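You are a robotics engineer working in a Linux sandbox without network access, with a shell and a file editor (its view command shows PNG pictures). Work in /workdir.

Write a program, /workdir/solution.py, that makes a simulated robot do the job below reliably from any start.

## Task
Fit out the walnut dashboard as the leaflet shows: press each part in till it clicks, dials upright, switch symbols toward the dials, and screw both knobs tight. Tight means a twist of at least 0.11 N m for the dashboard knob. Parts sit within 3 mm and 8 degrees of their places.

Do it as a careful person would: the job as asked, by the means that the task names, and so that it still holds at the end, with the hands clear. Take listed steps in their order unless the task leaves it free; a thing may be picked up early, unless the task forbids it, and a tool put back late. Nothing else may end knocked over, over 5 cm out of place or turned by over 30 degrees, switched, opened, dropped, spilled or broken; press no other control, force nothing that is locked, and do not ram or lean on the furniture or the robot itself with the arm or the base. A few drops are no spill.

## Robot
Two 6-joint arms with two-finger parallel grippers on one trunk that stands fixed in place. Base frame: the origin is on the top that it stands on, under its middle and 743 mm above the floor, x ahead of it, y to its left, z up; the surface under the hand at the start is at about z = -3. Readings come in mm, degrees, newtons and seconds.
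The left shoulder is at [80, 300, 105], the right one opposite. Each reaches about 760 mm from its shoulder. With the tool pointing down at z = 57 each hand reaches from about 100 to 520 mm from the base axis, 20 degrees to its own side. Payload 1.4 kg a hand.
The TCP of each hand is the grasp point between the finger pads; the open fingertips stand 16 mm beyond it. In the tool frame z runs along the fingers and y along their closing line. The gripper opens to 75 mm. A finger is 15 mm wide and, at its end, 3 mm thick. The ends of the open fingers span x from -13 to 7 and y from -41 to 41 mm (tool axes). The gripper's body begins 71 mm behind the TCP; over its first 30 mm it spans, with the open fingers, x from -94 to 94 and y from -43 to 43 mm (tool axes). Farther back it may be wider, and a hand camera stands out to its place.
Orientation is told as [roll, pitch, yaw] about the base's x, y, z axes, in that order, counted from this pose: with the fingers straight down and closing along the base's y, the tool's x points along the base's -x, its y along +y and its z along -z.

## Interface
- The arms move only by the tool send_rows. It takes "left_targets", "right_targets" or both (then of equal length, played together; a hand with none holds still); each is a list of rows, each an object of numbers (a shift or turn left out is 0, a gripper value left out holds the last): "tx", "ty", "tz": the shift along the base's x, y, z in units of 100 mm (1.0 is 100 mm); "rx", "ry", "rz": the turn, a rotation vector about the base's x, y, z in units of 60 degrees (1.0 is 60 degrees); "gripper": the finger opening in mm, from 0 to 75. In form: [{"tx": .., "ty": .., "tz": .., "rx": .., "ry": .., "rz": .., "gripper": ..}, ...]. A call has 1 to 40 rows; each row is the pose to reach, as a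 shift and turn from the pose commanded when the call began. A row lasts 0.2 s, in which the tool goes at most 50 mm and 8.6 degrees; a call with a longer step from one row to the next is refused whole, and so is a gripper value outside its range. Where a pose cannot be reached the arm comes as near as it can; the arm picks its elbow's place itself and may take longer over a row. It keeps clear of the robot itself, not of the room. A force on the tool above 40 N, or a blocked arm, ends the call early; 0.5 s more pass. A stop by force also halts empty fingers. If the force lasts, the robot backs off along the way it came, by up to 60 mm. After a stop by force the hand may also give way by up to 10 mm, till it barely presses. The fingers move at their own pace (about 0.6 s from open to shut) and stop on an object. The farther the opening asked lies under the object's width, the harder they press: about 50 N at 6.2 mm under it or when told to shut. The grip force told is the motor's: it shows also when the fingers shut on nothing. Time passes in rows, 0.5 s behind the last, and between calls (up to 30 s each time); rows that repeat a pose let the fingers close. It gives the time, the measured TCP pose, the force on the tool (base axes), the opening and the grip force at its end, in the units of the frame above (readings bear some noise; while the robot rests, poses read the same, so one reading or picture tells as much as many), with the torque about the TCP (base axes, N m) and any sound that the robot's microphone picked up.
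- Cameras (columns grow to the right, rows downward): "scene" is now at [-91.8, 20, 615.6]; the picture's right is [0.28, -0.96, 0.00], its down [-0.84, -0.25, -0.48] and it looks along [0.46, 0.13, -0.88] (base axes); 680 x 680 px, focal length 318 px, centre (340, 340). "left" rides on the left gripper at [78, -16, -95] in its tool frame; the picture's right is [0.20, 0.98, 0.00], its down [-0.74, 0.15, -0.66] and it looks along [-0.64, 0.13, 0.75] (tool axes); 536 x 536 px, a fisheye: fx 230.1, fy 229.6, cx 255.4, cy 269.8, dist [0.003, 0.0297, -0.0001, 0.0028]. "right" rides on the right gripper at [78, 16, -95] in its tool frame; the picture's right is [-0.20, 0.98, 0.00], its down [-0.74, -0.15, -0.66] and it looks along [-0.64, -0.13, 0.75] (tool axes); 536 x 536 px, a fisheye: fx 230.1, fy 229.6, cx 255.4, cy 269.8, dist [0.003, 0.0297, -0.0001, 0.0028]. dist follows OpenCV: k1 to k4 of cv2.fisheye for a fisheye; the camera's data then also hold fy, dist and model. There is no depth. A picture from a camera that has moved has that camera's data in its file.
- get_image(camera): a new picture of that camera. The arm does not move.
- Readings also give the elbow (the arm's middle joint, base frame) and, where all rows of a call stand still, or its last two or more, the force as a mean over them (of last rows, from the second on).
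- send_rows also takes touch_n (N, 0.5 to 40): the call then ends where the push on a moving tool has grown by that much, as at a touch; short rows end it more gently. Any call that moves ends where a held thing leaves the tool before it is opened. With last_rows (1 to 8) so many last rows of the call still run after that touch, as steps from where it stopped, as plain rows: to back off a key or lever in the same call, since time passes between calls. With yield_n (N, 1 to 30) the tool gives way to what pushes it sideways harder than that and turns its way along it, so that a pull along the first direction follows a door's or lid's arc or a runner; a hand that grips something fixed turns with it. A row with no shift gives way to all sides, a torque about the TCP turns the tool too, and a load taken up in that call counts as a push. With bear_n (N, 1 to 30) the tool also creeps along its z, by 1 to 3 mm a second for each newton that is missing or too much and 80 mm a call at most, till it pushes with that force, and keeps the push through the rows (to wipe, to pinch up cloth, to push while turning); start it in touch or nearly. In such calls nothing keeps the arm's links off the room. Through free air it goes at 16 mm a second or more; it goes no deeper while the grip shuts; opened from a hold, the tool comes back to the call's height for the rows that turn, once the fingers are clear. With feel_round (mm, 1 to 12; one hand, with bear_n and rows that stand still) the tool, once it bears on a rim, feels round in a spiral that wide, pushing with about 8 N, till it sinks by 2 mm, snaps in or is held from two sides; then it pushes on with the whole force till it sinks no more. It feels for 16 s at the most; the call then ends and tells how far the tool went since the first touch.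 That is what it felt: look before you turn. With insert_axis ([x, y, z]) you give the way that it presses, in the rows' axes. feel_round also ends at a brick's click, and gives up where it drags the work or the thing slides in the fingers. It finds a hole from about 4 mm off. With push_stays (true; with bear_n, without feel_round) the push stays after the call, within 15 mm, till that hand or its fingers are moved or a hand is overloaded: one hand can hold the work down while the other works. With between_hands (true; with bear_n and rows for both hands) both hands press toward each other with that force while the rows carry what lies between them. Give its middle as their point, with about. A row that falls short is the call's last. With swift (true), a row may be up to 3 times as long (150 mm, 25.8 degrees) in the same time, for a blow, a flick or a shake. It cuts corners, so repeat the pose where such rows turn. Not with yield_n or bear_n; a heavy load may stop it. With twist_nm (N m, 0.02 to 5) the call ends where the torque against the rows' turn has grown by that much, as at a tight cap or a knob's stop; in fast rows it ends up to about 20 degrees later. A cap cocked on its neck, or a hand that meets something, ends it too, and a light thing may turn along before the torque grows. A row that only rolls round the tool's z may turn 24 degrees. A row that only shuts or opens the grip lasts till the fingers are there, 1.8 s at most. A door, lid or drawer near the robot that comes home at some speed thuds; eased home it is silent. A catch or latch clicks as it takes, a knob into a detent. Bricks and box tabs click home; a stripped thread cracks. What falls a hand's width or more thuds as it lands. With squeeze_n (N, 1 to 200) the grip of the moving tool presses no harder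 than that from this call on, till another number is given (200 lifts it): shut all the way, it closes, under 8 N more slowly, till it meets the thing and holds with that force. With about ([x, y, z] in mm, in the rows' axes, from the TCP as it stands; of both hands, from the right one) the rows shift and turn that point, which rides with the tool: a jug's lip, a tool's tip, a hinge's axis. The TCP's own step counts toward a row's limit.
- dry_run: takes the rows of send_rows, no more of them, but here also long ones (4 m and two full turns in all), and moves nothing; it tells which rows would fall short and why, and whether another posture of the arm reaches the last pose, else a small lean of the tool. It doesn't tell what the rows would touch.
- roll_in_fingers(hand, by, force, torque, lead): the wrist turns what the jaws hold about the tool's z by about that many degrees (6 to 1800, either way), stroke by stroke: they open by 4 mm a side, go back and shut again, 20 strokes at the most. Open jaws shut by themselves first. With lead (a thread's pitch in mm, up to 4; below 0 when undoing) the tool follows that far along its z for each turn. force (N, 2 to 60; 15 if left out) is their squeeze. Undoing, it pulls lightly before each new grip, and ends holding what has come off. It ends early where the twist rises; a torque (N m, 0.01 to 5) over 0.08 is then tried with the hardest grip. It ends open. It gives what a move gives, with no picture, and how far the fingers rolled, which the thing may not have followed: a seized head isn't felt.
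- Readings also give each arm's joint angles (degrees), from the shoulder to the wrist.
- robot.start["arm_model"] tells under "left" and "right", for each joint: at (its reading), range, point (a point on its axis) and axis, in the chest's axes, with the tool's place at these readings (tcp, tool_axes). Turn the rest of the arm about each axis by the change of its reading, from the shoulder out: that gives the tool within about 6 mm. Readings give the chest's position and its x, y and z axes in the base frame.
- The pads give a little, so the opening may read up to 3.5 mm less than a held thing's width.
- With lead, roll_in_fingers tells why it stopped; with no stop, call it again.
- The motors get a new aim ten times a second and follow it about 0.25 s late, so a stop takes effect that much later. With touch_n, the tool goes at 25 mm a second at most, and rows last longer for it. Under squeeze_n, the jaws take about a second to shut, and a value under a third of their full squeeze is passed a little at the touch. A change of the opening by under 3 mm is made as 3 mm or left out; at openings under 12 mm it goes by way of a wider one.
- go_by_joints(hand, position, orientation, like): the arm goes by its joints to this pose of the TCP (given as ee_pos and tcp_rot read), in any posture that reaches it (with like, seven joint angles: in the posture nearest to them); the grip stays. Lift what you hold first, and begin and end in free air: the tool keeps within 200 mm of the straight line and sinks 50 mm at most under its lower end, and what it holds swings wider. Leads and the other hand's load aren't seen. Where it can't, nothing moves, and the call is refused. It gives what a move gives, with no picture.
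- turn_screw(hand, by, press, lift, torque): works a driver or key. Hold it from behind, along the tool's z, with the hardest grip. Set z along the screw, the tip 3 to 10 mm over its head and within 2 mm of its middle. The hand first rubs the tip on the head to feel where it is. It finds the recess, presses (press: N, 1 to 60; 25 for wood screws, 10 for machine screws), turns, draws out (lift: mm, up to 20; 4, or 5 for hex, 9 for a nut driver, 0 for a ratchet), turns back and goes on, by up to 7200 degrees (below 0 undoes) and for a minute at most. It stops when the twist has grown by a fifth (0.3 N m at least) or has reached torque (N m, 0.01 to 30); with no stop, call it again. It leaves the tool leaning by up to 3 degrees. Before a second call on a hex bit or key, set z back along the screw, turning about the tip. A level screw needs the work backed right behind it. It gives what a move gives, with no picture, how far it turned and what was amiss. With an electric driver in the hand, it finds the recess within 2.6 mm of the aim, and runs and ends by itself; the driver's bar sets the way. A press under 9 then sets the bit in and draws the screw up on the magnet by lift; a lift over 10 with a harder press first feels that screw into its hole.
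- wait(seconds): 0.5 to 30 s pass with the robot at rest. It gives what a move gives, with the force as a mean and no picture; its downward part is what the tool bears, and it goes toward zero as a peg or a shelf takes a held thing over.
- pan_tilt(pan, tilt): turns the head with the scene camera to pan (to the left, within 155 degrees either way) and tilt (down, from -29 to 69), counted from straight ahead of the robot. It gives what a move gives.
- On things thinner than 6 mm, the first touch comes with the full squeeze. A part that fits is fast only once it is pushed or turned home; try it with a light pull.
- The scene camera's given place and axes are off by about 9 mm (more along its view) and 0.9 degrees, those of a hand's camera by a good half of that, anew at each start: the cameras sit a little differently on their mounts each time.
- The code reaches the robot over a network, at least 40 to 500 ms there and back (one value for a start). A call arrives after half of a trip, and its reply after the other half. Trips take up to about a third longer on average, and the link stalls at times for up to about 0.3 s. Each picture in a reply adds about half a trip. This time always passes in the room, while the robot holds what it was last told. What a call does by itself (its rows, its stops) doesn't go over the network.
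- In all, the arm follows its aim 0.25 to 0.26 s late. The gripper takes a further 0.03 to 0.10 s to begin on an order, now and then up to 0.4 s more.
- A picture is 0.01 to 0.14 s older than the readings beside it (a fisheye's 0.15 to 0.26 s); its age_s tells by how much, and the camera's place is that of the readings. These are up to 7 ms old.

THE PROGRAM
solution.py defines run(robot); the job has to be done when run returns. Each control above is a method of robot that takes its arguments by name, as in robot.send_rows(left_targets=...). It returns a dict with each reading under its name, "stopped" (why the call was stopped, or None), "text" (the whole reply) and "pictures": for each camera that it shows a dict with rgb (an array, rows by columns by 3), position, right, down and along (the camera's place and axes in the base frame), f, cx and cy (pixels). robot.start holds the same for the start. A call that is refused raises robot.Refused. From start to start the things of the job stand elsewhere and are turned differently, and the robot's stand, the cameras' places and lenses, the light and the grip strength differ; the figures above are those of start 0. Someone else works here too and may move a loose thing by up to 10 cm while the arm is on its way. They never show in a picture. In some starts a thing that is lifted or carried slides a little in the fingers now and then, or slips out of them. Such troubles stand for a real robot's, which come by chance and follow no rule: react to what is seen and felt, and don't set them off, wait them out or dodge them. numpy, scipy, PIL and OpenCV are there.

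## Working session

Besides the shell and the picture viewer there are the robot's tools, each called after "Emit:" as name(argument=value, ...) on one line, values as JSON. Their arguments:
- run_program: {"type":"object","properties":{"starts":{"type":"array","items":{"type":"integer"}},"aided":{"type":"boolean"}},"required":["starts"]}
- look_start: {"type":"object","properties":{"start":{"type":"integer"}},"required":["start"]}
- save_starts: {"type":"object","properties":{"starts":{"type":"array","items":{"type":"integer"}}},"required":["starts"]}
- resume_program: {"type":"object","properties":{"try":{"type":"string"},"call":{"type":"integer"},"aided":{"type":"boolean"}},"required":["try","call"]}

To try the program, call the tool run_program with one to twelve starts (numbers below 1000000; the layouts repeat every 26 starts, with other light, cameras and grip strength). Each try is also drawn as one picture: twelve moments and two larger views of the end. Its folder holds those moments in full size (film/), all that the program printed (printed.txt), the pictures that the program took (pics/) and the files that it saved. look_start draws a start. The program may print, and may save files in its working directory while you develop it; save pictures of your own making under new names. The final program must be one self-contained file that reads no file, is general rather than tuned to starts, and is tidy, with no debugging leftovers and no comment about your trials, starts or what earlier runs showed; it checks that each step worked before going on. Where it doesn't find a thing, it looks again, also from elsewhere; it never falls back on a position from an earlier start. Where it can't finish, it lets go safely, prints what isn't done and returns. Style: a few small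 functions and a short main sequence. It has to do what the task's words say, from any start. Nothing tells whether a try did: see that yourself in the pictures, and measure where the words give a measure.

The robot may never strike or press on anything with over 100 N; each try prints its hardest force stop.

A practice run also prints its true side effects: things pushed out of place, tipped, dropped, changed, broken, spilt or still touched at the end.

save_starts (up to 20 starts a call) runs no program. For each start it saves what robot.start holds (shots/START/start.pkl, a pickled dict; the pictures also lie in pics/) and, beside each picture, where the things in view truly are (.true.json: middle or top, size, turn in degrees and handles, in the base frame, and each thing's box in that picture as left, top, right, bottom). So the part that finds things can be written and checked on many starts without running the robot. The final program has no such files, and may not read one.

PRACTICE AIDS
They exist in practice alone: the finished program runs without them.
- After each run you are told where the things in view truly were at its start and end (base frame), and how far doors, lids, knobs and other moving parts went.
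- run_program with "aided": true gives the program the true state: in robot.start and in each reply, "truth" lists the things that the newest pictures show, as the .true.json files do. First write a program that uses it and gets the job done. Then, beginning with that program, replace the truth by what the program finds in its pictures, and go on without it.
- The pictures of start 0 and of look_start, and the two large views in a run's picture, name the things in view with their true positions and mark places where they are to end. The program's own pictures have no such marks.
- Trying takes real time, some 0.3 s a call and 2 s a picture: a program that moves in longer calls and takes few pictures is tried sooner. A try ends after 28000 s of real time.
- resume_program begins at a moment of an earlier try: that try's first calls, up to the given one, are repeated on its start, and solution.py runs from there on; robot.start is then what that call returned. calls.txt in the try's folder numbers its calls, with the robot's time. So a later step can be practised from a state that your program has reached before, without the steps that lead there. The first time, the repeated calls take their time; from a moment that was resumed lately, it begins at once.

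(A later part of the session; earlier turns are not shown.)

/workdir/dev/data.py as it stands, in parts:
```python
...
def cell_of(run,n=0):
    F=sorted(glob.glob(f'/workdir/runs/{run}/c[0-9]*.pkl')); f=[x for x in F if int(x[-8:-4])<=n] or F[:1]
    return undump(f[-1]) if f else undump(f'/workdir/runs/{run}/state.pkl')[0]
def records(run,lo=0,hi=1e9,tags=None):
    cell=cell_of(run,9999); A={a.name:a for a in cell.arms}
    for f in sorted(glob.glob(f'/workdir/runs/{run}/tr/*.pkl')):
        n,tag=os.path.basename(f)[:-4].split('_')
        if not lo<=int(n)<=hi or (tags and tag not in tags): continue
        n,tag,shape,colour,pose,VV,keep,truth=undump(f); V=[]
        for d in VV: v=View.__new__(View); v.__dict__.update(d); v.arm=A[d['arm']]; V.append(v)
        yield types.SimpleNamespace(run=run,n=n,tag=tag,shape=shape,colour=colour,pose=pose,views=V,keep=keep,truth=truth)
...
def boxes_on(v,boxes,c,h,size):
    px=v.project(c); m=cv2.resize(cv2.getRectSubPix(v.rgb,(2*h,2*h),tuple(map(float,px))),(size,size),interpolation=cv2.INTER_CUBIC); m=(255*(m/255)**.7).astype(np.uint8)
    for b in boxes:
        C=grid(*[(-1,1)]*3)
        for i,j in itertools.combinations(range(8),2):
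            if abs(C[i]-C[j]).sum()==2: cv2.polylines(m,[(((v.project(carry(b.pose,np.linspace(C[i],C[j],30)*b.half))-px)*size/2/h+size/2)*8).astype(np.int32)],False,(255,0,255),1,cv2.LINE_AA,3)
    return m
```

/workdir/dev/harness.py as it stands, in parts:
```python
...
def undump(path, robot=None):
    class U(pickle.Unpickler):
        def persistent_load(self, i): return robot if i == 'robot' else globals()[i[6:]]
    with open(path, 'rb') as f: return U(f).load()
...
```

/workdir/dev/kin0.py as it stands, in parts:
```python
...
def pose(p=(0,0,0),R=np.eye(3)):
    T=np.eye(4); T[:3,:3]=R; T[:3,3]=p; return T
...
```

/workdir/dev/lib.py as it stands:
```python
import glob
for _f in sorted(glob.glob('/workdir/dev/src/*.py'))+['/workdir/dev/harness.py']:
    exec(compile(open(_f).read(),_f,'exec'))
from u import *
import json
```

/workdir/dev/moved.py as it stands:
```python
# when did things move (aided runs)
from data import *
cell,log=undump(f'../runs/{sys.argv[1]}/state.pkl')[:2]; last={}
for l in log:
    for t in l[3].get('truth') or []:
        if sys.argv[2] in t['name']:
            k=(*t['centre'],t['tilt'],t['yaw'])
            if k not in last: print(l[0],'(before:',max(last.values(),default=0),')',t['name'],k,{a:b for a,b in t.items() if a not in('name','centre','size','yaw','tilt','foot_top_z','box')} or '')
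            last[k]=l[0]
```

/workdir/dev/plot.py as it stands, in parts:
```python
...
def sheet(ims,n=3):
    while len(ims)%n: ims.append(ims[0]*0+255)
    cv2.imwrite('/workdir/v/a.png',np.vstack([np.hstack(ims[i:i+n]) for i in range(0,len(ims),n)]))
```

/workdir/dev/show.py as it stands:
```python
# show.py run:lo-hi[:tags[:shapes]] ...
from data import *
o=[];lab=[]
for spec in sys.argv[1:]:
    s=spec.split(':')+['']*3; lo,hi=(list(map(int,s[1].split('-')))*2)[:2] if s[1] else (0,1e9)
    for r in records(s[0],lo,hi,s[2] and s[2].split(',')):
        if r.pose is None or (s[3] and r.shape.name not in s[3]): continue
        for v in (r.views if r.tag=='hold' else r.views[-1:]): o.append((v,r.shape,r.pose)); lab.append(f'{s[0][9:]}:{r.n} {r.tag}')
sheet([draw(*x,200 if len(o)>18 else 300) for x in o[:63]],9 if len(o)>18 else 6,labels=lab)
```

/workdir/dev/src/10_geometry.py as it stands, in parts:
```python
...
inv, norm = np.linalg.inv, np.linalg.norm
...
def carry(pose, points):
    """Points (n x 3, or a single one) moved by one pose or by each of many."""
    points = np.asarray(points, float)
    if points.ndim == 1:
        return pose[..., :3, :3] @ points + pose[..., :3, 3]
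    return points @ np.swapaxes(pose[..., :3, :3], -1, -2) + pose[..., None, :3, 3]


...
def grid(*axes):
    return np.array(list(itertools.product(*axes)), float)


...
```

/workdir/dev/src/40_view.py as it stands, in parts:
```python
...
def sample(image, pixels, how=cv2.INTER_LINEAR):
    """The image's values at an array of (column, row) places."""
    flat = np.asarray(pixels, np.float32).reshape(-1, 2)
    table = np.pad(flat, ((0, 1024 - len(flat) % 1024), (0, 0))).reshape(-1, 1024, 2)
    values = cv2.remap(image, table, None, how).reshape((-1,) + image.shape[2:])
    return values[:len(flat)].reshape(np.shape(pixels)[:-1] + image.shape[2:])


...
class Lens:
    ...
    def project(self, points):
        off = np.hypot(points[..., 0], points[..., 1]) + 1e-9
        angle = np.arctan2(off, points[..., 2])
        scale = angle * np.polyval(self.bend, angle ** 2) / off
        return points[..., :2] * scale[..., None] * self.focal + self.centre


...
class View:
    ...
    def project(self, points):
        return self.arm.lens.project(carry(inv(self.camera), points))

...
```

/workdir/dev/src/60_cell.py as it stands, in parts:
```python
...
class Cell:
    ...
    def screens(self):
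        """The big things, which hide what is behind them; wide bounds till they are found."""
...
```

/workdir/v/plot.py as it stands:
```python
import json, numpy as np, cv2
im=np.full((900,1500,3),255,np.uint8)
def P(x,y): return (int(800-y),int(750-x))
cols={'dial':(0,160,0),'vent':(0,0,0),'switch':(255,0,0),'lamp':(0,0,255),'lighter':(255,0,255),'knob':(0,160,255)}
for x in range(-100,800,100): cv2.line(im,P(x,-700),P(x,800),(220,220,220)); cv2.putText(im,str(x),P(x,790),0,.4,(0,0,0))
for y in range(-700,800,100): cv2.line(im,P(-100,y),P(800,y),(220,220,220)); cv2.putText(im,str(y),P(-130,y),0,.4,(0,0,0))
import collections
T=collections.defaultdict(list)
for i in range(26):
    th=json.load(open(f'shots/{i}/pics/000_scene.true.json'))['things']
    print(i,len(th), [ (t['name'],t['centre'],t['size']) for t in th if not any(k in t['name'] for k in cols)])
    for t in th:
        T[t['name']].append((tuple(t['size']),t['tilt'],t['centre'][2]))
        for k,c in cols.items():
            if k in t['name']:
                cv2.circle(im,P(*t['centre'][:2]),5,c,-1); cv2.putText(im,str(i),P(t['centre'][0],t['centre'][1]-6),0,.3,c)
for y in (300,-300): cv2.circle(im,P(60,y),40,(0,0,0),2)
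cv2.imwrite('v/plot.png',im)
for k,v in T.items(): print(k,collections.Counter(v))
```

View /workdir/runs/024_start56/film.png

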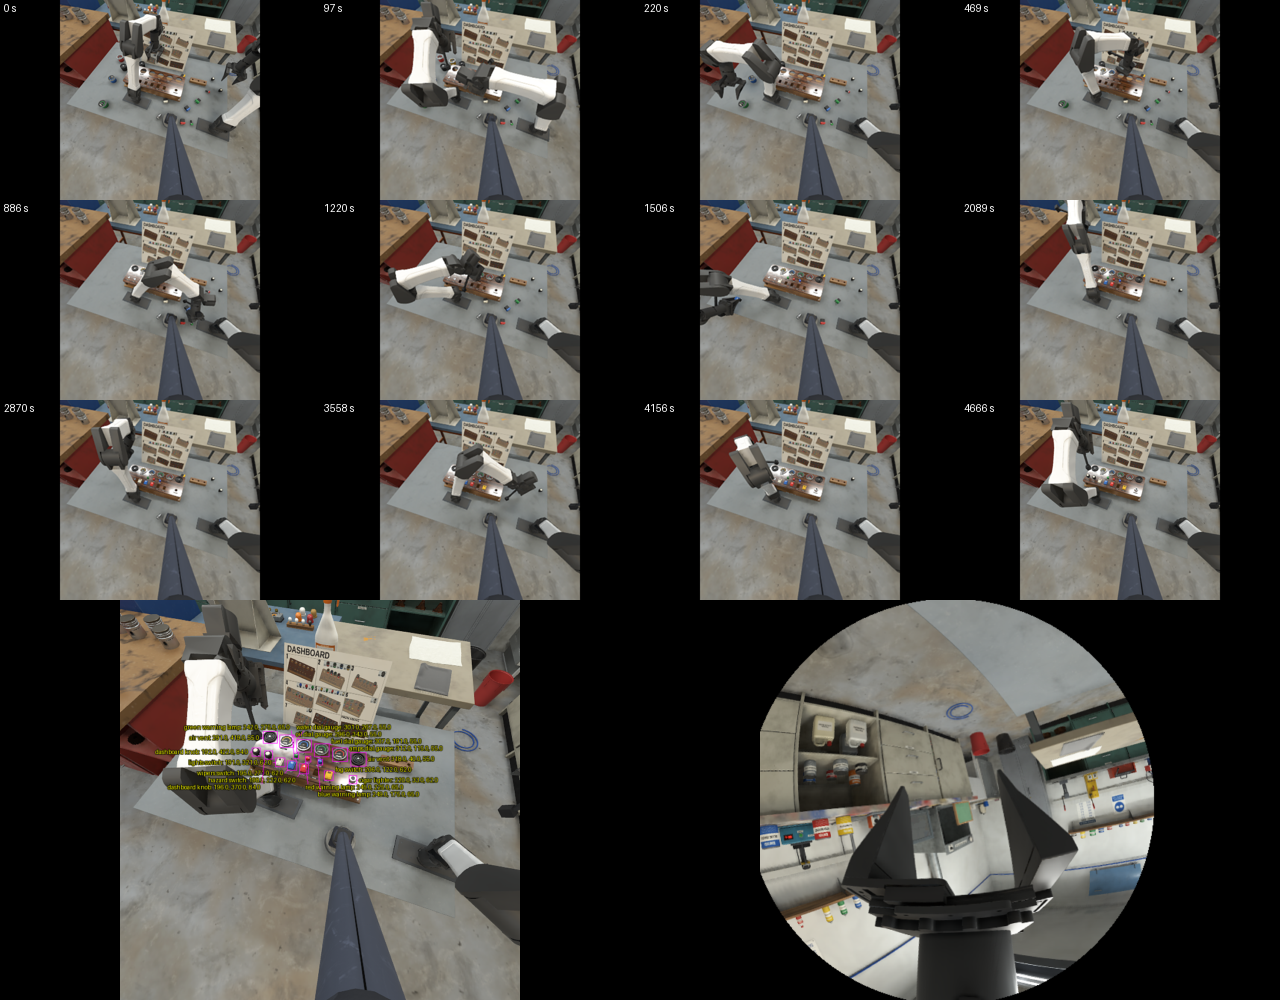

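```bash
cd /workdir/dev; cat > t62.py <<'E'
from data import *
cell,log=undump('/workdir/runs/024_start56/state.pkl')
n,nm,k,r=log[1029]; p=np.array(log[1028][3]['left_ee_pos'])
print([tuple((p+100*np.array([row[x] for x in('tx','ty','tz')])).round().astype(int).tolist()) for row in k['left_targets']]); print(r['text'][:900]); print(log[1028][3]['t'], cell.panel[:3,3])
# all laden travel: heights, durations
H=[];D=[]
for d in sorted(glob.glob('/workdir/runs/024_*')):
    cell,log=undump(d+'/state.pkl'); prev=None; tt=0; h=[]; L=0
    for n,nm,k,r in log:
        if nm=='get_image': continue
        if nm=='send_rows' and prev:
            a='left' if 'left_targets' in k else 'right'
            if prev[a+'_grip_force']>10 and prev[a+'_width']>6:
                P=np.array([prev[a+'_ee_pos']+100*np.array([row[x] for x in('tx','ty','tz')]) for row in k[a+'_targets']])
                l=norm(np.diff(P,axis=0),axis=1).sum()
                if l>60: h.append(int(P[:,2].max())); tt+=.2*len(P); L+=l
        prev=r
    print(d[14:],int(tt),int(L),sorted(h)[::-1][:14],int(np.median(h)))
E
python t62.py
```

```text
[(206, -138, 51), (222, -135, 61), (253, -120, 75), (286, -99, 88), (281, -90, 112), (252, -88, 140), (221, -82, 168), (191, -71, 194), (161, -57, 219), (132, -39, 242), (132, -26, 253), (167, -19, 254), (201, -8, 254), (234, 6, 255), (266, 24, 256), (295, 46, 257), (323, 70, 259), (348, 98, 260), (370, 128, 262), (389, 161, 264), (404, 196, 266), (416, 233, 268), (424, 272, 270), (427, 311, 273), (427, 351, 275), (422, 391, 278), (412, 430, 281), (398, 469, 284), (380, 506, 287), (358, 541, 290), (332, 573, 294), (303, 602, 297), (271, 628, 300), (236, 650, 304), (213, 663, 289), (198, 667, 260), (183, 668, 231), (167, 665, 202), (150, 659, 175), (135, 657, 147)]
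t: 1857.2
left_ee_pos: [135.9, 654.3, 154.1]
left_tcp_rot: [-3.5, 31.6, 175.4]
left_wrist_force: [0.1, 0.8, -0.3]
left_wrist_torque: [0.0, -0.03, 0.0]
left_width: 0.0
left_grip_force: 4.7
left_joint angles: [-97.8, 20.0, 0.0, 85.3, 78.3, 58.5, 77.5]
left_elbow: [45.0, 408.9, 353.2]
right_ee_pos: [268.9, -396.4, 242.3]
right_tcp_rot: [0.0, -45.3, -24.6]
right_wrist_force: [-1.1, 0.0, 1.3]
right_wrist_torque: [0.03, 0.0, -0.01]
right_width: 74.9
right_grip_force: 0.1
right_joint angles: [-24.8, -34.9, 0.0, 110.0, 59.6, 89.9, -0.1]
right_elbow: [-58.9, -245.1, 320.9]
left joints allow a turn about the tool's z of: [200.0, -40.0]
chest position: [-0.1, 0.1, 105.0]
chest axes: [[1.0, 0.0, 0.0], [0.0, 1.0, 0.0], [0.0, 0.0, 1.0]]
head pan, tilt: [22.1, 67.1]
heard: thud, thud
stopped in row 40 (left hand): the held thing left the tool; the commanded pose is now the measured one
1847.3 [247.19 228.67  69.95]
024_start52 155 17360 [226, 221, 218, 201, 193, 191, 185, 180, 180, 177, 177, 176, 174, 173] 168
024_start53 143 16260 [251, 246, 238, 214, 208, 207, 199, 198, 192, 192, 190, 186, 178, 177] 173
024_start54 154 15794 [373, 342, 268, 258, 227, 225, 209, 188, 187, 183, 182, 180, 178, 167] 163
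024_start55 166 18148 [296, 274, 263, 236, 235, 231, 215, 209, 204, 200, 200, 197, 191, 184] 177
024_start56 156 19319 [362, 334, 303, 270, 269, 251, 242, 237, 233, 202, 188, 187, 177, 174] 170
024_start58 151 18702 [413, 376, 291, 278, 273, 268, 262, 247, 241, 237, 236, 225, 222, 219] 206
024_start61 142 17533 [358, 315, 241, 210, 210, 192, 190, 187, 187, 185, 179, 179, 175, 168] 162
024_start63 169 18484 [419, 266, 231, 219, 218, 197, 195, 193, 193, 190, 187, 181, 177, 177] 170
024_start64 188 20015 [313, 304, 293, 284, 237, 223, 222, 217, 216, 216, 193, 191, 184, 183] 177
024_start65 156 17449 [348, 276, 271, 263, 243, 219, 207, 198, 196, 195, 186, 182, 180, 178] 168
024_start76 135 13914 [236, 225, 213, 212, 206, 191, 191, 185, 182, 181, 175, 175, 174, 174] 172
024_start77 165 18209 [387, 294, 285, 250, 226, 211, 207, 203, 197, 195, 195, 194, 194, 193] 172
```

```bash
cd /workdir/dev; awk '/==== white switch/,/==== blue switch/' ../runs/024_start55/trace.txt | grep -v -E "register|stroke|hold|watch" | cut -c1-170 | head -70; python moved.py 024_start55 lights | awk '$1<1000' | cut -c1-100; python moved.py 024_start55 cigar | tail -12 | cut -c1-100
```

```text
833 ==== white switch
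836 inspect white switch 0.49 [23. -317. 9.2] tilt 84
838 inspect white switch 0.43 [23.1 -322.8 9.2] tilt 84
838 pinch white switch 7.01 right
840 inspect chrome lighter 0.52 [289.8 -64.7 10.2] tilt 83
842 inspect chrome lighter 0.52 [291.1 -64.5 10.2] tilt 83
842 plan chrome lighter left 8.97 41.70 6 6 [132.5 645.7 10.2] tilt 83
846 before chrome lighter 0.35 [291.2 -63. 10. ] tilt 83 moved [0.1 1.5 -0.1] [0. 0. 0.1]
851 before chrome lighter 0.35 [291.2 -63. 10. ] tilt 83 moved [0.1 1.5 -0.1] [0. 0. 0.1]
859 grip chrome lighter [0.4 -1. 0.3] 41.00 41.70
868 put chrome lighter -1.68 [-0.4 0.6 -1.4]
873 inspect white switch 0.10 [29.5 -326.1 9.2] tilt 84
875 inspect white switch 0.46 [23.2 -304.7 9.2] tilt 84
875 pinch white switch 7.49 right
878 inspect chrome lighter 0.58 [136.7 656.9 10.2] tilt 83
880 inspect chrome lighter 0.61 [137. 656.8 10.2] tilt 83
880 plan chrome lighter left 4.16 26.60 -35 48 [201.5 -131.8 18.4] tilt 0
883 before chrome lighter 0.53 [137.8 656.9 9.7] tilt 83 moved [0.8 0. -0.5] [-0. 0. -0.5]
886 before chrome lighter 0.59 [138. 657.4 9.7] tilt 83 moved [1. 0.6 -0.5] [-0. 0. -0.4]
893 grip chrome lighter [0.3 0.1 0.8] 25.50 26.60
900 put chrome lighter 3.61 [-0.7 -0.1 2.9]
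905 inspect white switch 0.56 [22.3 -294.2 9.2] tilt 84
907 inspect white switch 0.48 [23.8 -295.9 9.2] tilt 84
907 pinch white switch 8.90 right
909 inspect chrome lighter 0.66 [200.9 -131.8 18.4] tilt 0
909 plan chrome lighter right 0.67 26.60 0 0 [200.9 -131.8 18.4] tilt 0
912 before chrome lighter 0.84 [200.8 -132.4 18.5] tilt 0 moved [-0.1 -0.6 0.1] [0. 0. 0.]
914 before chrome lighter 0.82 [200.9 -132.3 18.5] tilt 0 moved [-0. -0.5 0. ] [0. 0. 0.]
916 grip chrome lighter [0.3 -0.1 0.5] 25.50 26.60
917 shove white switch chrome lighter [inf inf inf inf inf inf inf inf inf inf inf inf]
917 SETBACK white switch no way to push it
925 put chrome lighter -0.58 [-0.6 0.3 -0.2]
929 inspect white switch 0.33 [24.1 -289. 9.2] tilt 84
931 inspect white switch 0.38 [22.6 -317.4 9.2] tilt 84
934 inspect white switch 0.36 [23. -283.1 9.2] tilt 84
936 inspect white switch 0.13 [44.5 -325.8 9.2] tilt 84
936 SETBACK white switch it is not where it was seen
959 survey []
961 inspect white switch 0.72 [124.4 19.4 9.3] tilt 84
963 inspect white switch 0.59 [124.9 19.2 9.3] tilt 84
963 plan white switch right 7.89 33.60 4 4 [217.7 -161. 9.3] tilt 84
970 before white switch 0.77 [125.8 18.2 9.3] tilt 84 moved [0.9 -0.9 -0. ] [-0. 0. 0.3]
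972 ! send_rows None right hand out of reach, approached as far as the arm can: row 1 (row 1: the arm would meet the robot's body; short by 8.0 mm and 1.0 degrees)
973 ! send_rows None right hand out of reach, approached as far as the arm can: row 1 (row 1: the arm would meet the robot's body; short by 9.0 mm and 1.0 degrees)
974 ! send_rows None right hand out of reach, approached as far as the arm can: row 1 (row 1: the arm would meet the robot's body; short by 9.0 mm and 1.0 degrees)
975 ! send_rows None right hand out of reach, approached as far as the arm can: row 1 (row 1: the arm would meet the robot's body; short by 9.0 mm and 1.0 degrees)
976 ! send_rows None right hand out of reach, approached as far as the arm can: row 1 (row 1: the arm would meet the robot's body; short by 9.0 mm and 1.0 degrees)
977 ! send_rows None right hand out of reach, approached as far as the arm can: row 1 (row 1: the arm would meet the robot's body; short by 8.0 mm and 1.0 degrees)
978 before white switch 0.69 [125.3 18.5 9.4] tilt 84 moved [0.4 -0.6 0. ] [-0. 0. 0.3]
979 ! send_rows None right hand out of reach, approached as far as the arm can: row 1 (row 1: the arm would meet the robot's body; short by 6.0 mm and 1.0 degrees)
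980 grip white switch [-5.9 -2.8 -19.4] 0.00 33.60
982 SETBACK white switch the fingers missed it
986 inspect white switch 0.67 [119.4 18.1 9.3] tilt 84
988 inspect white switch 0.60 [119.8 17.9 9.3] tilt 84
988 plan white switch left 8.28 33.60 8 8 [3.7 519.2 9.3] tilt 84
991 before white switch 0.81 [120.8 17. 8.9] tilt 84 moved [0.9 -0.9 -0.4] [-0. -0. 0.]
993 before white switch 0.75 [120.9 17.1 8.7] tilt 84 moved [1.1 -0.8 -0.6] [0. 0. -0.]
997 grip white switch [-0.3 -0.6 0.9] 33.10 33.60
1005 put white switch 2.95 [-0.5 -0.9 3.3]
1009 inspect white switch 0.75 [3.6 516.9 9.3] tilt 84
1011 inspect white switch 0.70 [3.3 517.6 9.3] tilt 84
1011 plan white switch left 4.67 33.60 -31 52 [3. 534.2 16.1] tilt 0
1014 before white switch 0.95 [4. 517. 8.8] tilt 84 moved [0.8 -0.7 -0.5] [0. 0. 0.1]
1017 before white switch 0.89 [4.1 517.1 8.7] tilt 84 moved [0.8 -0.6 -0.6] [0. 0. 0.1]
1025 grip white switch [-0.1 0.1 1.4] 33.10 33.60
1035 put white switch -1.44 [0.3 -0.7 -1.5]
1039 inspect white switch 0.75 [2.1 532.6 16.1] tilt 0
1039 facing white switch 3.59 [2.1 532.6 16.1] tilt 0
1039 plan white switch left 0.86 33.60 -3 -3 [232.9 300.3 63.1] tilt 0
1042 before white switch 0.98 [3. 533.3 15.6] tilt 0 moved [0.9 0.6 -0.5] [0. 0. -0.]
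1 (before: 0 ) lights switch (133.0, 20.0, 6.0, 84, 166.0) 
919 (before: 918 ) lights switch (134.0, 20.0, 6.0, 84, 166.0) 
920 (before: 919 ) lights switch (134.0, 21.0, 6.0, 84, 165.0) 
921 (before: 920 ) lights switch (134.0, 21.0, 6.0, 84, 164.0) 
922 (before: 921 ) lights switch (134.0, 22.0, 6.0, 84, 162.0) 
980 (before: 979 ) lights switch (137.0, 35.0, 7.0, 90, -42.0) 
981 (before: 980 ) lights switch (132.0, 21.0, 11.0, 94, -98.0) 
982 (before: 981 ) lights switch (129.0, 20.0, 6.0, 84, 150.0) 
997 (before: 996 ) lights switch (129.0, 21.0, 6.0, 83, 152.0) 
998 (before: 997 ) lights switch (128.0, 24.0, 39.0, 83, 153.0) 
999 (before: 998 ) lights switch (11.0, 522.0, 41.0, 75, -50.0) 
971 (before: 970 ) cigar lighter (113.0, 3.0, 16.0, 3, 103.0) 
976 (before: 975 ) cigar lighter (112.0, 3.0, 16.0, 3, 103.0) 
980 (before: 979 ) cigar lighter (109.0, 3.0, 16.0, 0, 104.0) 
982 (before: 981 ) cigar lighter (107.0, 1.0, 16.0, 0, 104.0) 
992 (before: 991 ) cigar lighter (98.0, -2.0, 7.0, 83, -138.0) 
996 (before: 995 ) cigar lighter (97.0, -1.0, 7.0, 83, -138.0) 
1233 (before: 1232 ) cigar lighter (95.0, -4.0, 7.0, 83, -123.0) 
1234 (before: 1233 ) cigar lighter (97.0, 8.0, 7.0, 83, 94.0) 
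1382 (before: 1381 ) cigar lighter (97.0, -1.0, 8.0, 90, -98.0) 
1383 (before: 1382 ) cigar lighter (98.0, 4.0, 8.0, 90, 81.0) 
1384 (before: 1383 ) cigar lighter (99.0, 8.0, 8.0, 90, 81.0) 
1386 (before: 1385 ) cigar lighter (65.0, 8.0, 7.0, 83, 167.0) 
```

```bash
cd /workdir/dev; awk '/==== chrome/,/==== black knob/' ../runs/024_start55/trace.txt | grep -v -E "register|stroke|hold|watch" | cut -c1-170 | head -60; python show.py 024_start55:834-985:inspect,before 024_start55:1480-1640:inspect
```

```text
1477 ==== chrome lighter
1480 inspect chrome lighter 0.27 [69.1 -404. 10.3] tilt 83
1482 inspect chrome lighter 0.26 [83.9 -354.8 10.3] tilt 83
1484 inspect chrome lighter 0.39 [71.3 -350.6 10.3] tilt 83
1484 pinch chrome lighter 70.82 right
1484 SETBACK chrome lighter no way to take it
1486 inspect chrome lighter 0.30 [82.7 -346.3 10.3] tilt 83
1488 inspect chrome lighter 0.26 [80.4 -364.7 10.3] tilt 83
1490 inspect chrome lighter 0.24 [79.6 -369.3 10.3] tilt 83
1490 SETBACK chrome lighter it is not where it was seen
1511 survey []
1513 inspect chrome lighter 0.30 [411.1 263.3 10.2] tilt 83
1515 inspect chrome lighter 0.30 [366.4 292.9 10.2] tilt 83
1517 inspect chrome lighter 0.31 [361.8 267.5 10.2] tilt 83
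1519 inspect chrome lighter 0.19 [410.4 269.1 10.2] tilt 83
1519 SETBACK chrome lighter it is not where it was seen
1541 survey []
1544 inspect chrome lighter 0.38 [33.7 -294.1 10.2] tilt 83
1546 inspect chrome lighter 0.26 [37. -317.6 10.2] tilt 83
1548 inspect chrome lighter 0.24 [15. -265.4 10.2] tilt 83
1548 SETBACK chrome lighter it is not where it was seen
1571 survey []
1574 inspect chrome lighter 0.26 [16.4 -369.2 10.3] tilt 83
1576 inspect chrome lighter 0.28 [14.4 -350.6 10.3] tilt 83
1578 inspect chrome lighter 0.27 [14.8 -392.3 10.3] tilt 83
1580 inspect chrome lighter 0.26 [-3.4 -370.2 10.3] tilt 83
1580 SETBACK chrome lighter it is not where it was seen
1605 survey []
1607 inspect chrome lighter 0.23 [182.1 101.5 82.2] tilt 83
1609 inspect chrome lighter 0.18 [183.2 80. 82.2] tilt 83
1609 SETBACK chrome lighter it is not where it was seen
1631 survey []
1634 inspect chrome lighter 0.63 [679. -15. 18.5] tilt 0
1634 plan chrome lighter right 6.22 26.60 56 56 [37.9 130.4 18.5] tilt 0
1638 before chrome lighter 0.39 [682.8 -14.8 20.8] tilt 0 moved [3.8 0.2 2.3] [0. 0. 0.]
1640 before chrome lighter 0.44 [683.4 -15.6 21. ] tilt 0 moved [4.4 -0.6 2.6] [0. 0. 0.]
1648 grip chrome lighter [0.9 -1. 1.6] 0.00 26.60
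1650 SETBACK chrome lighter the fingers missed it
1652 inspect chrome lighter 0.34 [670.6 -2.1 10.2] tilt 83
1654 inspect chrome lighter 0.28 [651. -17.4 10.2] tilt 83
1656 inspect chrome lighter 0.30 [672.7 -15.9 10.2] tilt 83
1658 inspect chrome lighter 0.28 [707.9 7.2 10.2] tilt 83
1658 SETBACK chrome lighter it is not where it was seen
1658 ==== black knob
```

View /workdir/v/a.png

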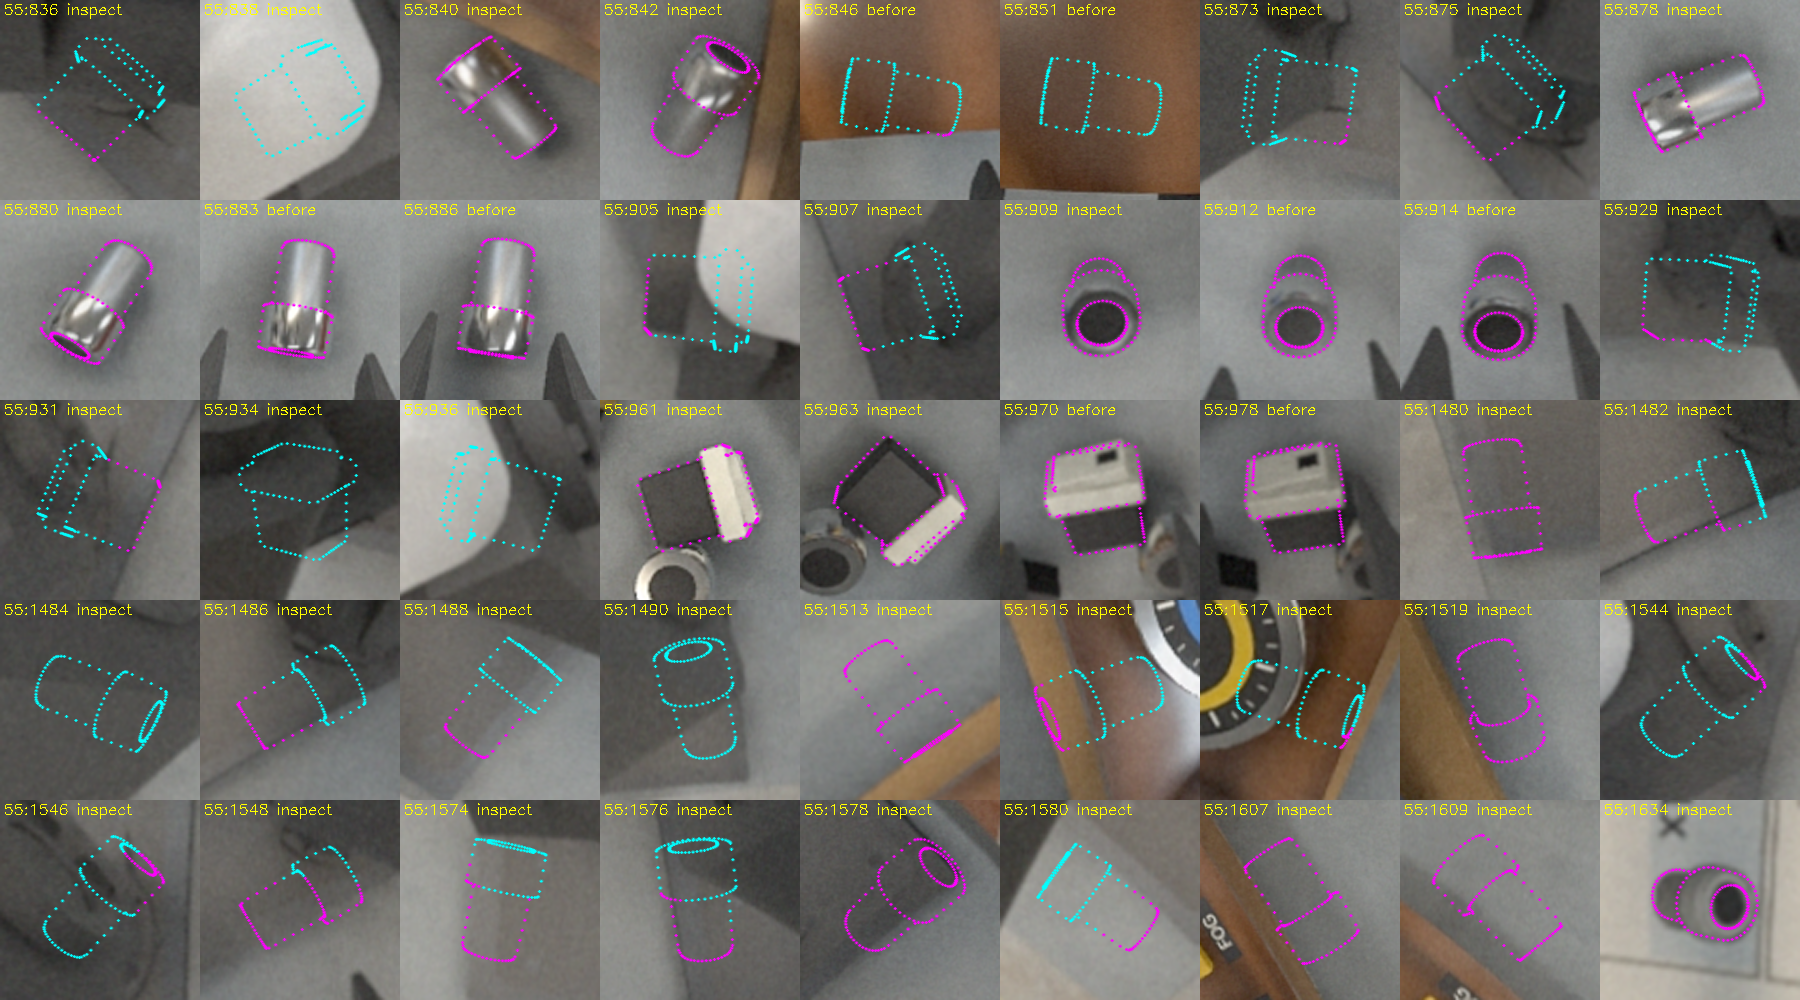

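```bash
cd /workdir/dev; cat data.py full.py plot.py; python full.py 024_start55:1634 024_start55:1640
```

```text
from lib import *
def load(name,robot=None):
    cell,V,log,start=undump(f'/workdir/runs/{name}/state.pkl',robot)
    for a in cell.arms: a.held=None
    if name.startswith('007'):
        adjust(cell)
        for a in cell.arms:
            cell.sightings[a]=[]
            for v in V[a.name]: v.place(); sight_labels(cell,v,True)
        adjust(cell); cell.leaflet = cell.panel @ shift(0, 203, -PANEL_HEIGHT)
        for v in V['survey']: v.screens=v.screens[:-3]+cell.screens()
    for k in V:
        for v in V[k]: v.place()
    spots=cell.bench(30).reshape(-1,3)
    for arm in cell.arms: arm.grey=np.median(np.vstack([sample(v.rgb,v.project(spots[v.shows(spots)])) for v in V['survey'] if v.arm is arm]),0).astype(np.float32)
    T={}
    for l in log:
        for t in l[3].get('truth') or []: T[(t['name'],*t['centre'])]=t
    return cell,V,list(T.values())
NAMES={'oil':(DIAL,'yellow'),'water':(DIAL,'blue'),'fuel':(DIAL,'green'),'amps':(DIAL,'red'),'air':(VENT,'black'),'lights':(SWITCH,'white'),'wipers':(SWITCH,'blue'),'hazard':(SWITCH,'red'),'fan':(SWITCH,'green'),'fog':(SWITCH,'yellow'),'green':(LAMP,'green'),'red':(LAMP,'red'),'blue':(LAMP,'blue'),'cigar':(LIGHTER,'chrome'),'drilled':(BLOCK,'wooden')}
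def kind(t): return (KNOB,'black') if 'knob' in t['name'] else NAMES.get(t['name'].split()[0])
def draw(v,shape,pose,size=240,h=None,g=.75):
    c=v.project(carry(pose,shape.middle)); h=h or int(1.25*norm(shape.half)*235/norm(v.camera[:3,3]-carry(pose,shape.middle)))+4
    m=cv2.resize(cv2.getRectSubPix(v.rgb,(2*h,2*h),tuple(map(float,c))),(size,size),interpolation=cv2.INTER_CUBIC); m=(255*(m/255)**g).astype(np.uint8)
    e=shape.aspect(carry(inv(pose),v.camera[:3,3]))[0]; P=carry(pose,shape.edges[e])
    for p,ok in zip(v.project(P),v.shows(P)): cv2.circle(m,(((p-c)*size/2/h+size/2-.5)*8).astype(int).tolist(),7,(255,0,255) if ok else (0,255,255),-1,cv2.LINE_AA,3)
    return m
def cell_of(run,n=0):
    F=sorted(glob.glob(f'/workdir/runs/{run}/c[0-9]*.pkl')); f=[x for x in F if int(x[-8:-4])<=n] or F[:1]
    return undump(f[-1]) if f else undump(f'/workdir/runs/{run}/state.pkl')[0]
def records(run,lo=0,hi=1e9,tags=None):
    cell=cell_of(run,9999); A={a.name:a for a in cell.arms}
    for f in sorted(glob.glob(f'/workdir/runs/{run}/tr/*.pkl')):
        n,tag=os.path.basename(f)[:-4].split('_')
        if not lo<=int(n)<=hi or (tags and tag not in tags): continue
        n,tag,shape,colour,pose,VV,keep,truth=undump(f); V=[]
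        for d in VV: v=View.__new__(View); v.__dict__.update(d); v.arm=A[d['arm']]; V.append(v)
        yield types.SimpleNamespace(run=run,n=n,tag=tag,shape=shape,colour=colour,pose=pose,views=V,keep=keep,truth=truth)
def surveyed(n):
    """a fresh cell with the surveyed state of an old run"""
    from fake import Fake
    old,V=undump(glob.glob(f'/workdir/dev/S_0*_start{n}.pkl')[0])
    cell=Cell(Spy(Fake(n))); cell.panel,cell.leaflet=old.panel,old.leaflet
    for a,b in zip(cell.arms,old.arms): a.errors=b.errors; a.grey=b.grey
    cell.parts=[Part(*j) for j in JOBS]+[Part(BLOCK,'wooden')]
    for p,o in zip(cell.parts,old.parts): p.pose=o.pose
    return cell,V
def boxes_on(v,boxes,c,h,size):
    px=v.project(c); m=cv2.resize(cv2.getRectSubPix(v.rgb,(2*h,2*h),tuple(map(float,px))),(size,size),interpolation=cv2.INTER_CUBIC); m=(255*(m/255)**.7).astype(np.uint8)
    for b in boxes:
        C=grid(*[(-1,1)]*3)
        for i,j in itertools.combinations(range(8),2):
            if abs(C[i]-C[j]).sum()==2: cv2.polylines(m,[(((v.project(carry(b.pose,np.linspace(C[i],C[j],30)*b.half))-px)*size/2/h+size/2)*8).astype(np.int32)],False,(255,0,255),1,cv2.LINE_AA,3)
    return m
from data import *
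o=[];lab=[]
for spec in sys.argv[1:]:
    run,n=spec.split(':')[:2]; cell=cell_of(run,int(n))
    for r in records(run,int(n),int(n)):
        for v in r.views[-int((spec.split(':')+[2])[2]):]:
            m=cv2.resize(v.rgb,None,fx=1.6,fy=1.6,interpolation=cv2.INTER_CUBIC); f=lambda P:((v.project(P)*1.6+.3)*8).astype(np.int32)
            for L in LABELS: cv2.polylines(m,[f(carry(cell.panel,L+np.array([(-15,-3.75,0),(15,-3.75,0),(15,3.75,0),(-15,3.75,0)])))],True,(0,255,0),1,cv2.LINE_AA,3)
            for p in named_labels(cell,v,True)[1]: cv2.circle(m,(p*1.6).astype(int).tolist(),3,(255,0,0),-1)
            cv2.drawContours(m,cv2.findContours(cv2.resize(v.field,None,fx=1.6,fy=1.6),cv2.RETR_LIST,cv2.CHAIN_APPROX_NONE)[0],-1,(0,255,255),1)
            if r.pose is not None:
                for p in f(carry(r.pose,r.shape.edges[r.shape.aspect(carry(inv(r.pose),v.camera[:3,3]))[0]])): cv2.circle(m,p.tolist(),5,(255,0,255),-1,cv2.LINE_AA,3)
            o.append(m); lab.append(spec)
sheet(o,2,labels=lab)
import numpy as np, cv2
def scatter(x,y,c=None,size=(480,400),title='',eq=False,crange=None):
    W,H=size; im=np.full((H,W,3),255,np.uint8); x=np.asarray(x,float); y=np.asarray(y,float)
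    x0,x1,y0,y1=x.min(),x.max(),y.min(),y.max(); sx=(W-60)/(x1-x0+1e-9); sy=(H-50)/(y1-y0+1e-9)
    if eq: sx=sy=min(sx,sy)
    f=lambda a,b:(int(45+(a-x0)*sx),int(H-25-(b-y0)*sy))
    for lo,hi,ax in((x0,x1,0),(y0,y1,1)):
        st=10**np.floor(np.log10((hi-lo+1e-9)/5)); st*=min((1,2,5,10),key=lambda k:abs((hi-lo)/st/k-7))
        for v in np.arange(np.ceil(lo/st)*st,hi,st):
            if ax==0: cv2.line(im,f(v,y0),f(v,y1),(220,220,220)); cv2.putText(im,'%g'%v,(f(v,y0)[0]-10,H-8),0,.35,(0,0,0))
            else: cv2.line(im,f(x0,v),f(x1,v),(220,220,220)); cv2.putText(im,'%g'%v,(2,f(x0,v)[1]+4),0,.35,(0,0,0))
    if c is None: col=np.zeros((len(x),3),int)
    else:
        c=np.asarray(c,float); lo,hi=crange or (c.min(),c.max()); col=cv2.applyColorMap((255*np.clip((c-lo)/(hi-lo+1e-9),0,1)).astype(np.uint8)[:,None],cv2.COLORMAP_JET)[:,0].astype(int); title+=' c %.0f..%.0f'%(lo,hi)
    for a,b,k in zip(x,y,col): cv2.circle(im,f(a,b),2,k.tolist(),-1)
    cv2.putText(im,title,(50,15),0,.45,(0,0,0)); return im
def sheet(ims,n=3):
    while len(ims)%n: ims.append(ims[0]*0+255)
    cv2.imwrite('/workdir/v/a.png',np.vstack([np.hstack(ims[i:i+n]) for i in range(0,len(ims),n)]))
```

View /workdir/v/a.png

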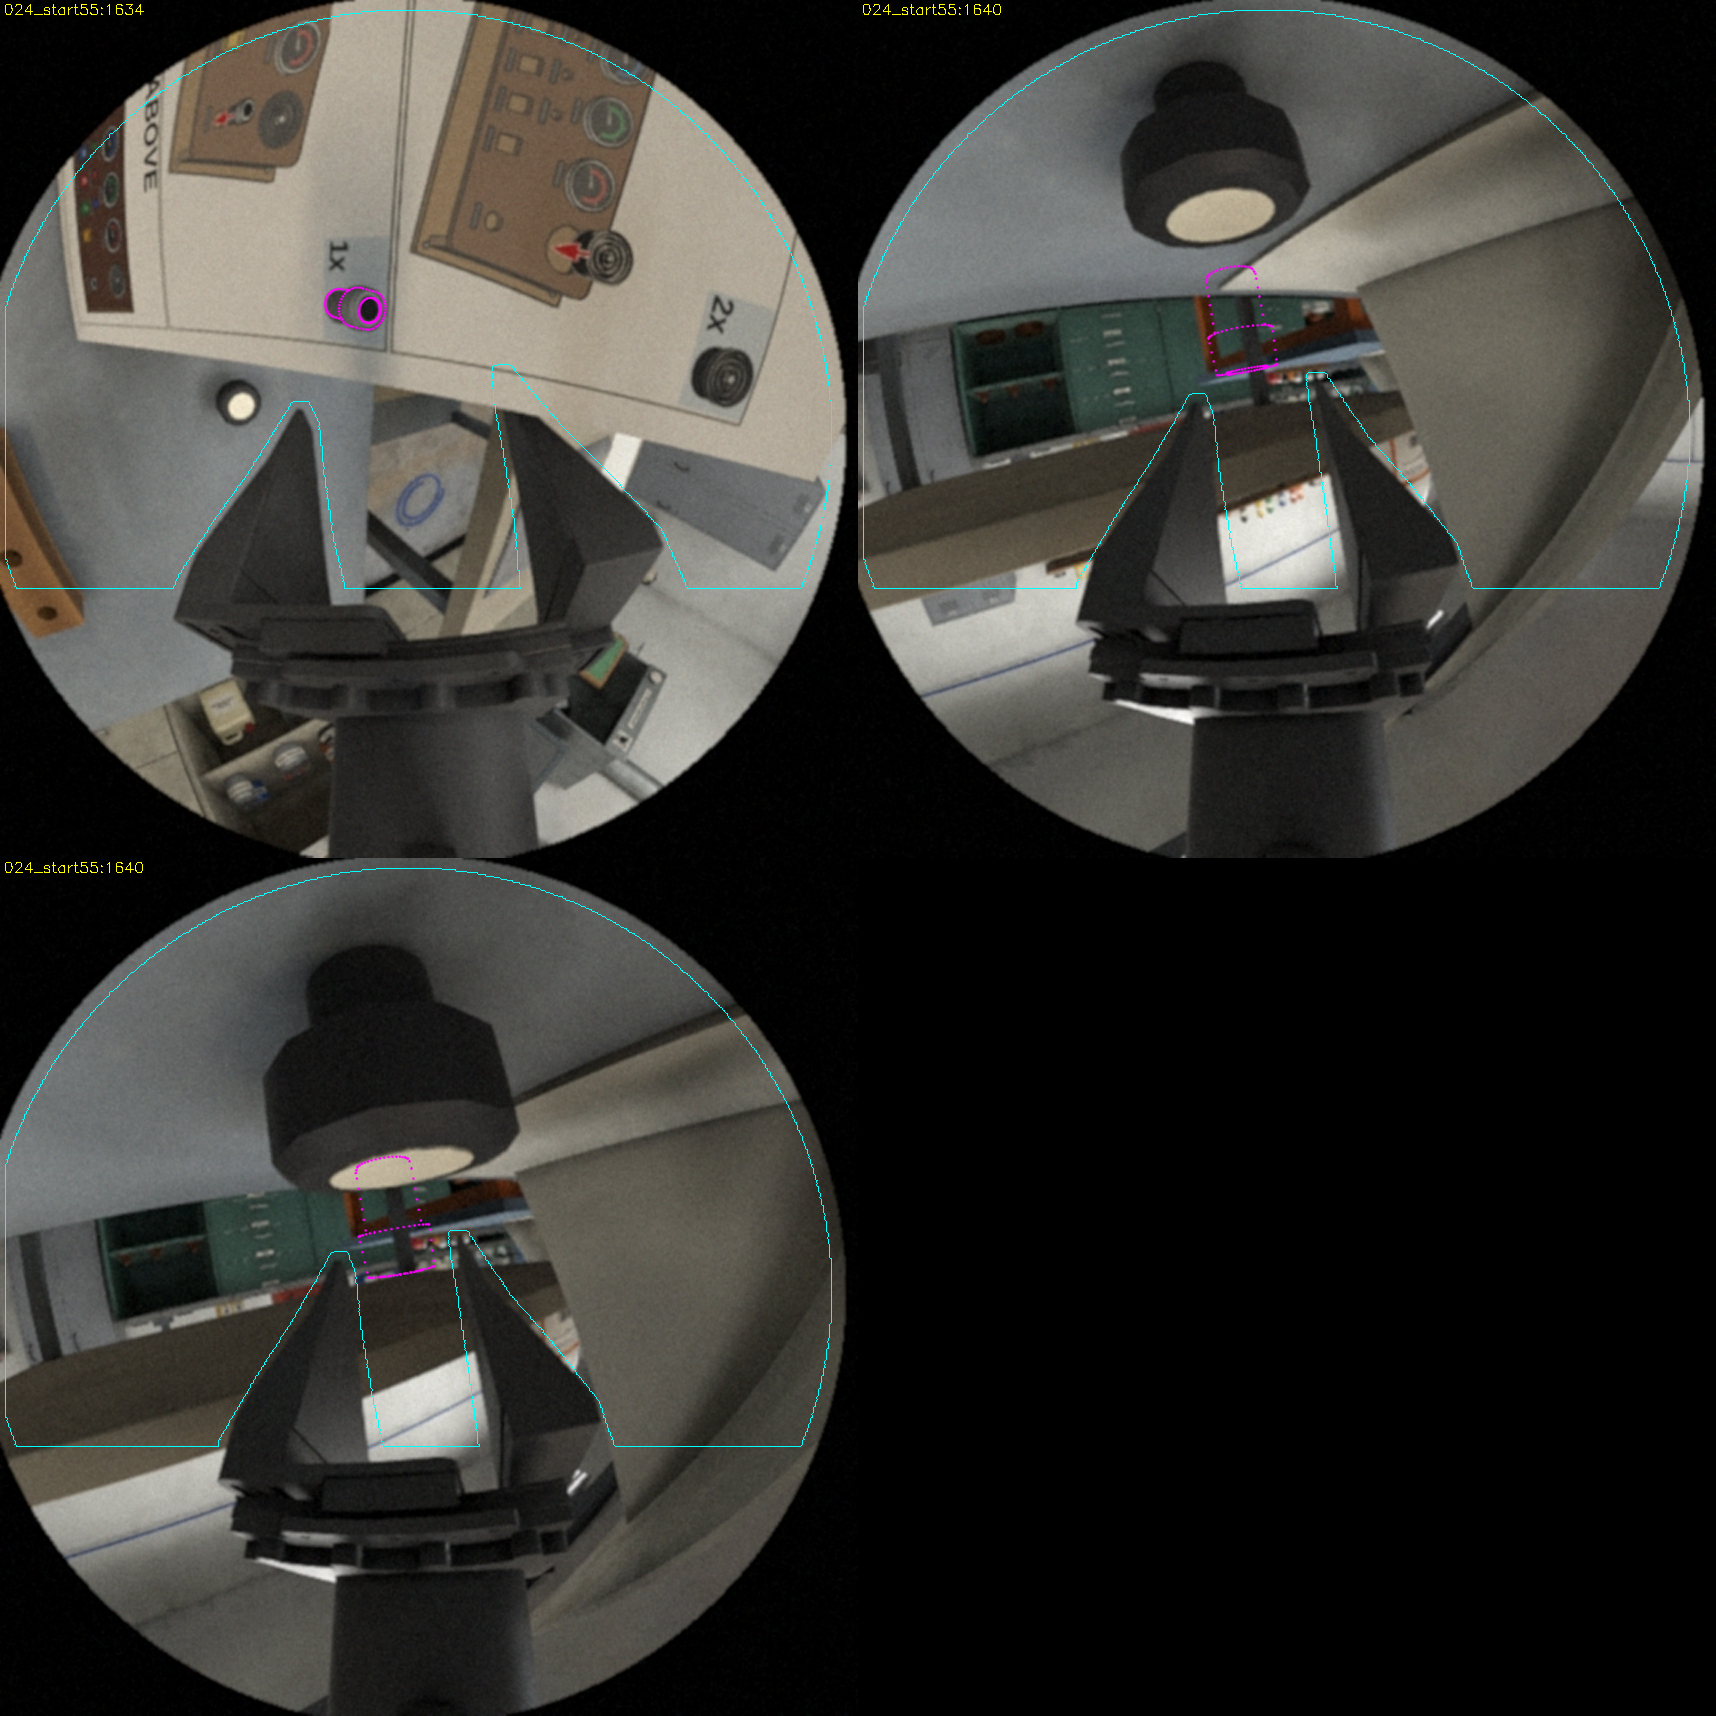

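```bash
cd /workdir/dev; cat > t63.py <<'E'
from data import *
o=[];lab=[]
for d in sorted(glob.glob('/workdir/runs/02[24]_*')):
    run=d[14:]; cell=cell_of(run,9999); r=next(records(run,0,1e9,['survey'])); B=cell.screens()[2]
    C=carry(B.pose,grid((-1,1),(0,),(-1,1))*B.half)
    v=max(r.views,key=lambda v:(sample(v.field,v.project(C),cv2.INTER_NEAREST)>0).sum()-norm(v.project(B.pose[:3,3])-[255,200])/500)
    o.append(boxes_on(v,[B],B.pose[:3,3],230,300)); lab.append(run)
sheet(o,6,labels=lab)
cell=cell_of('024_start55',9999); print(carry(inv(cell.panel),[679,-15,18])); r=next(records('024_start55',1634,1634)); print(carry(inv(cell.panel),r.views[0].camera[:3,3]))
E
python t63.py
```

```text
[237.13 378.08 -51.62]
[208.61 243.5  160.59]
```

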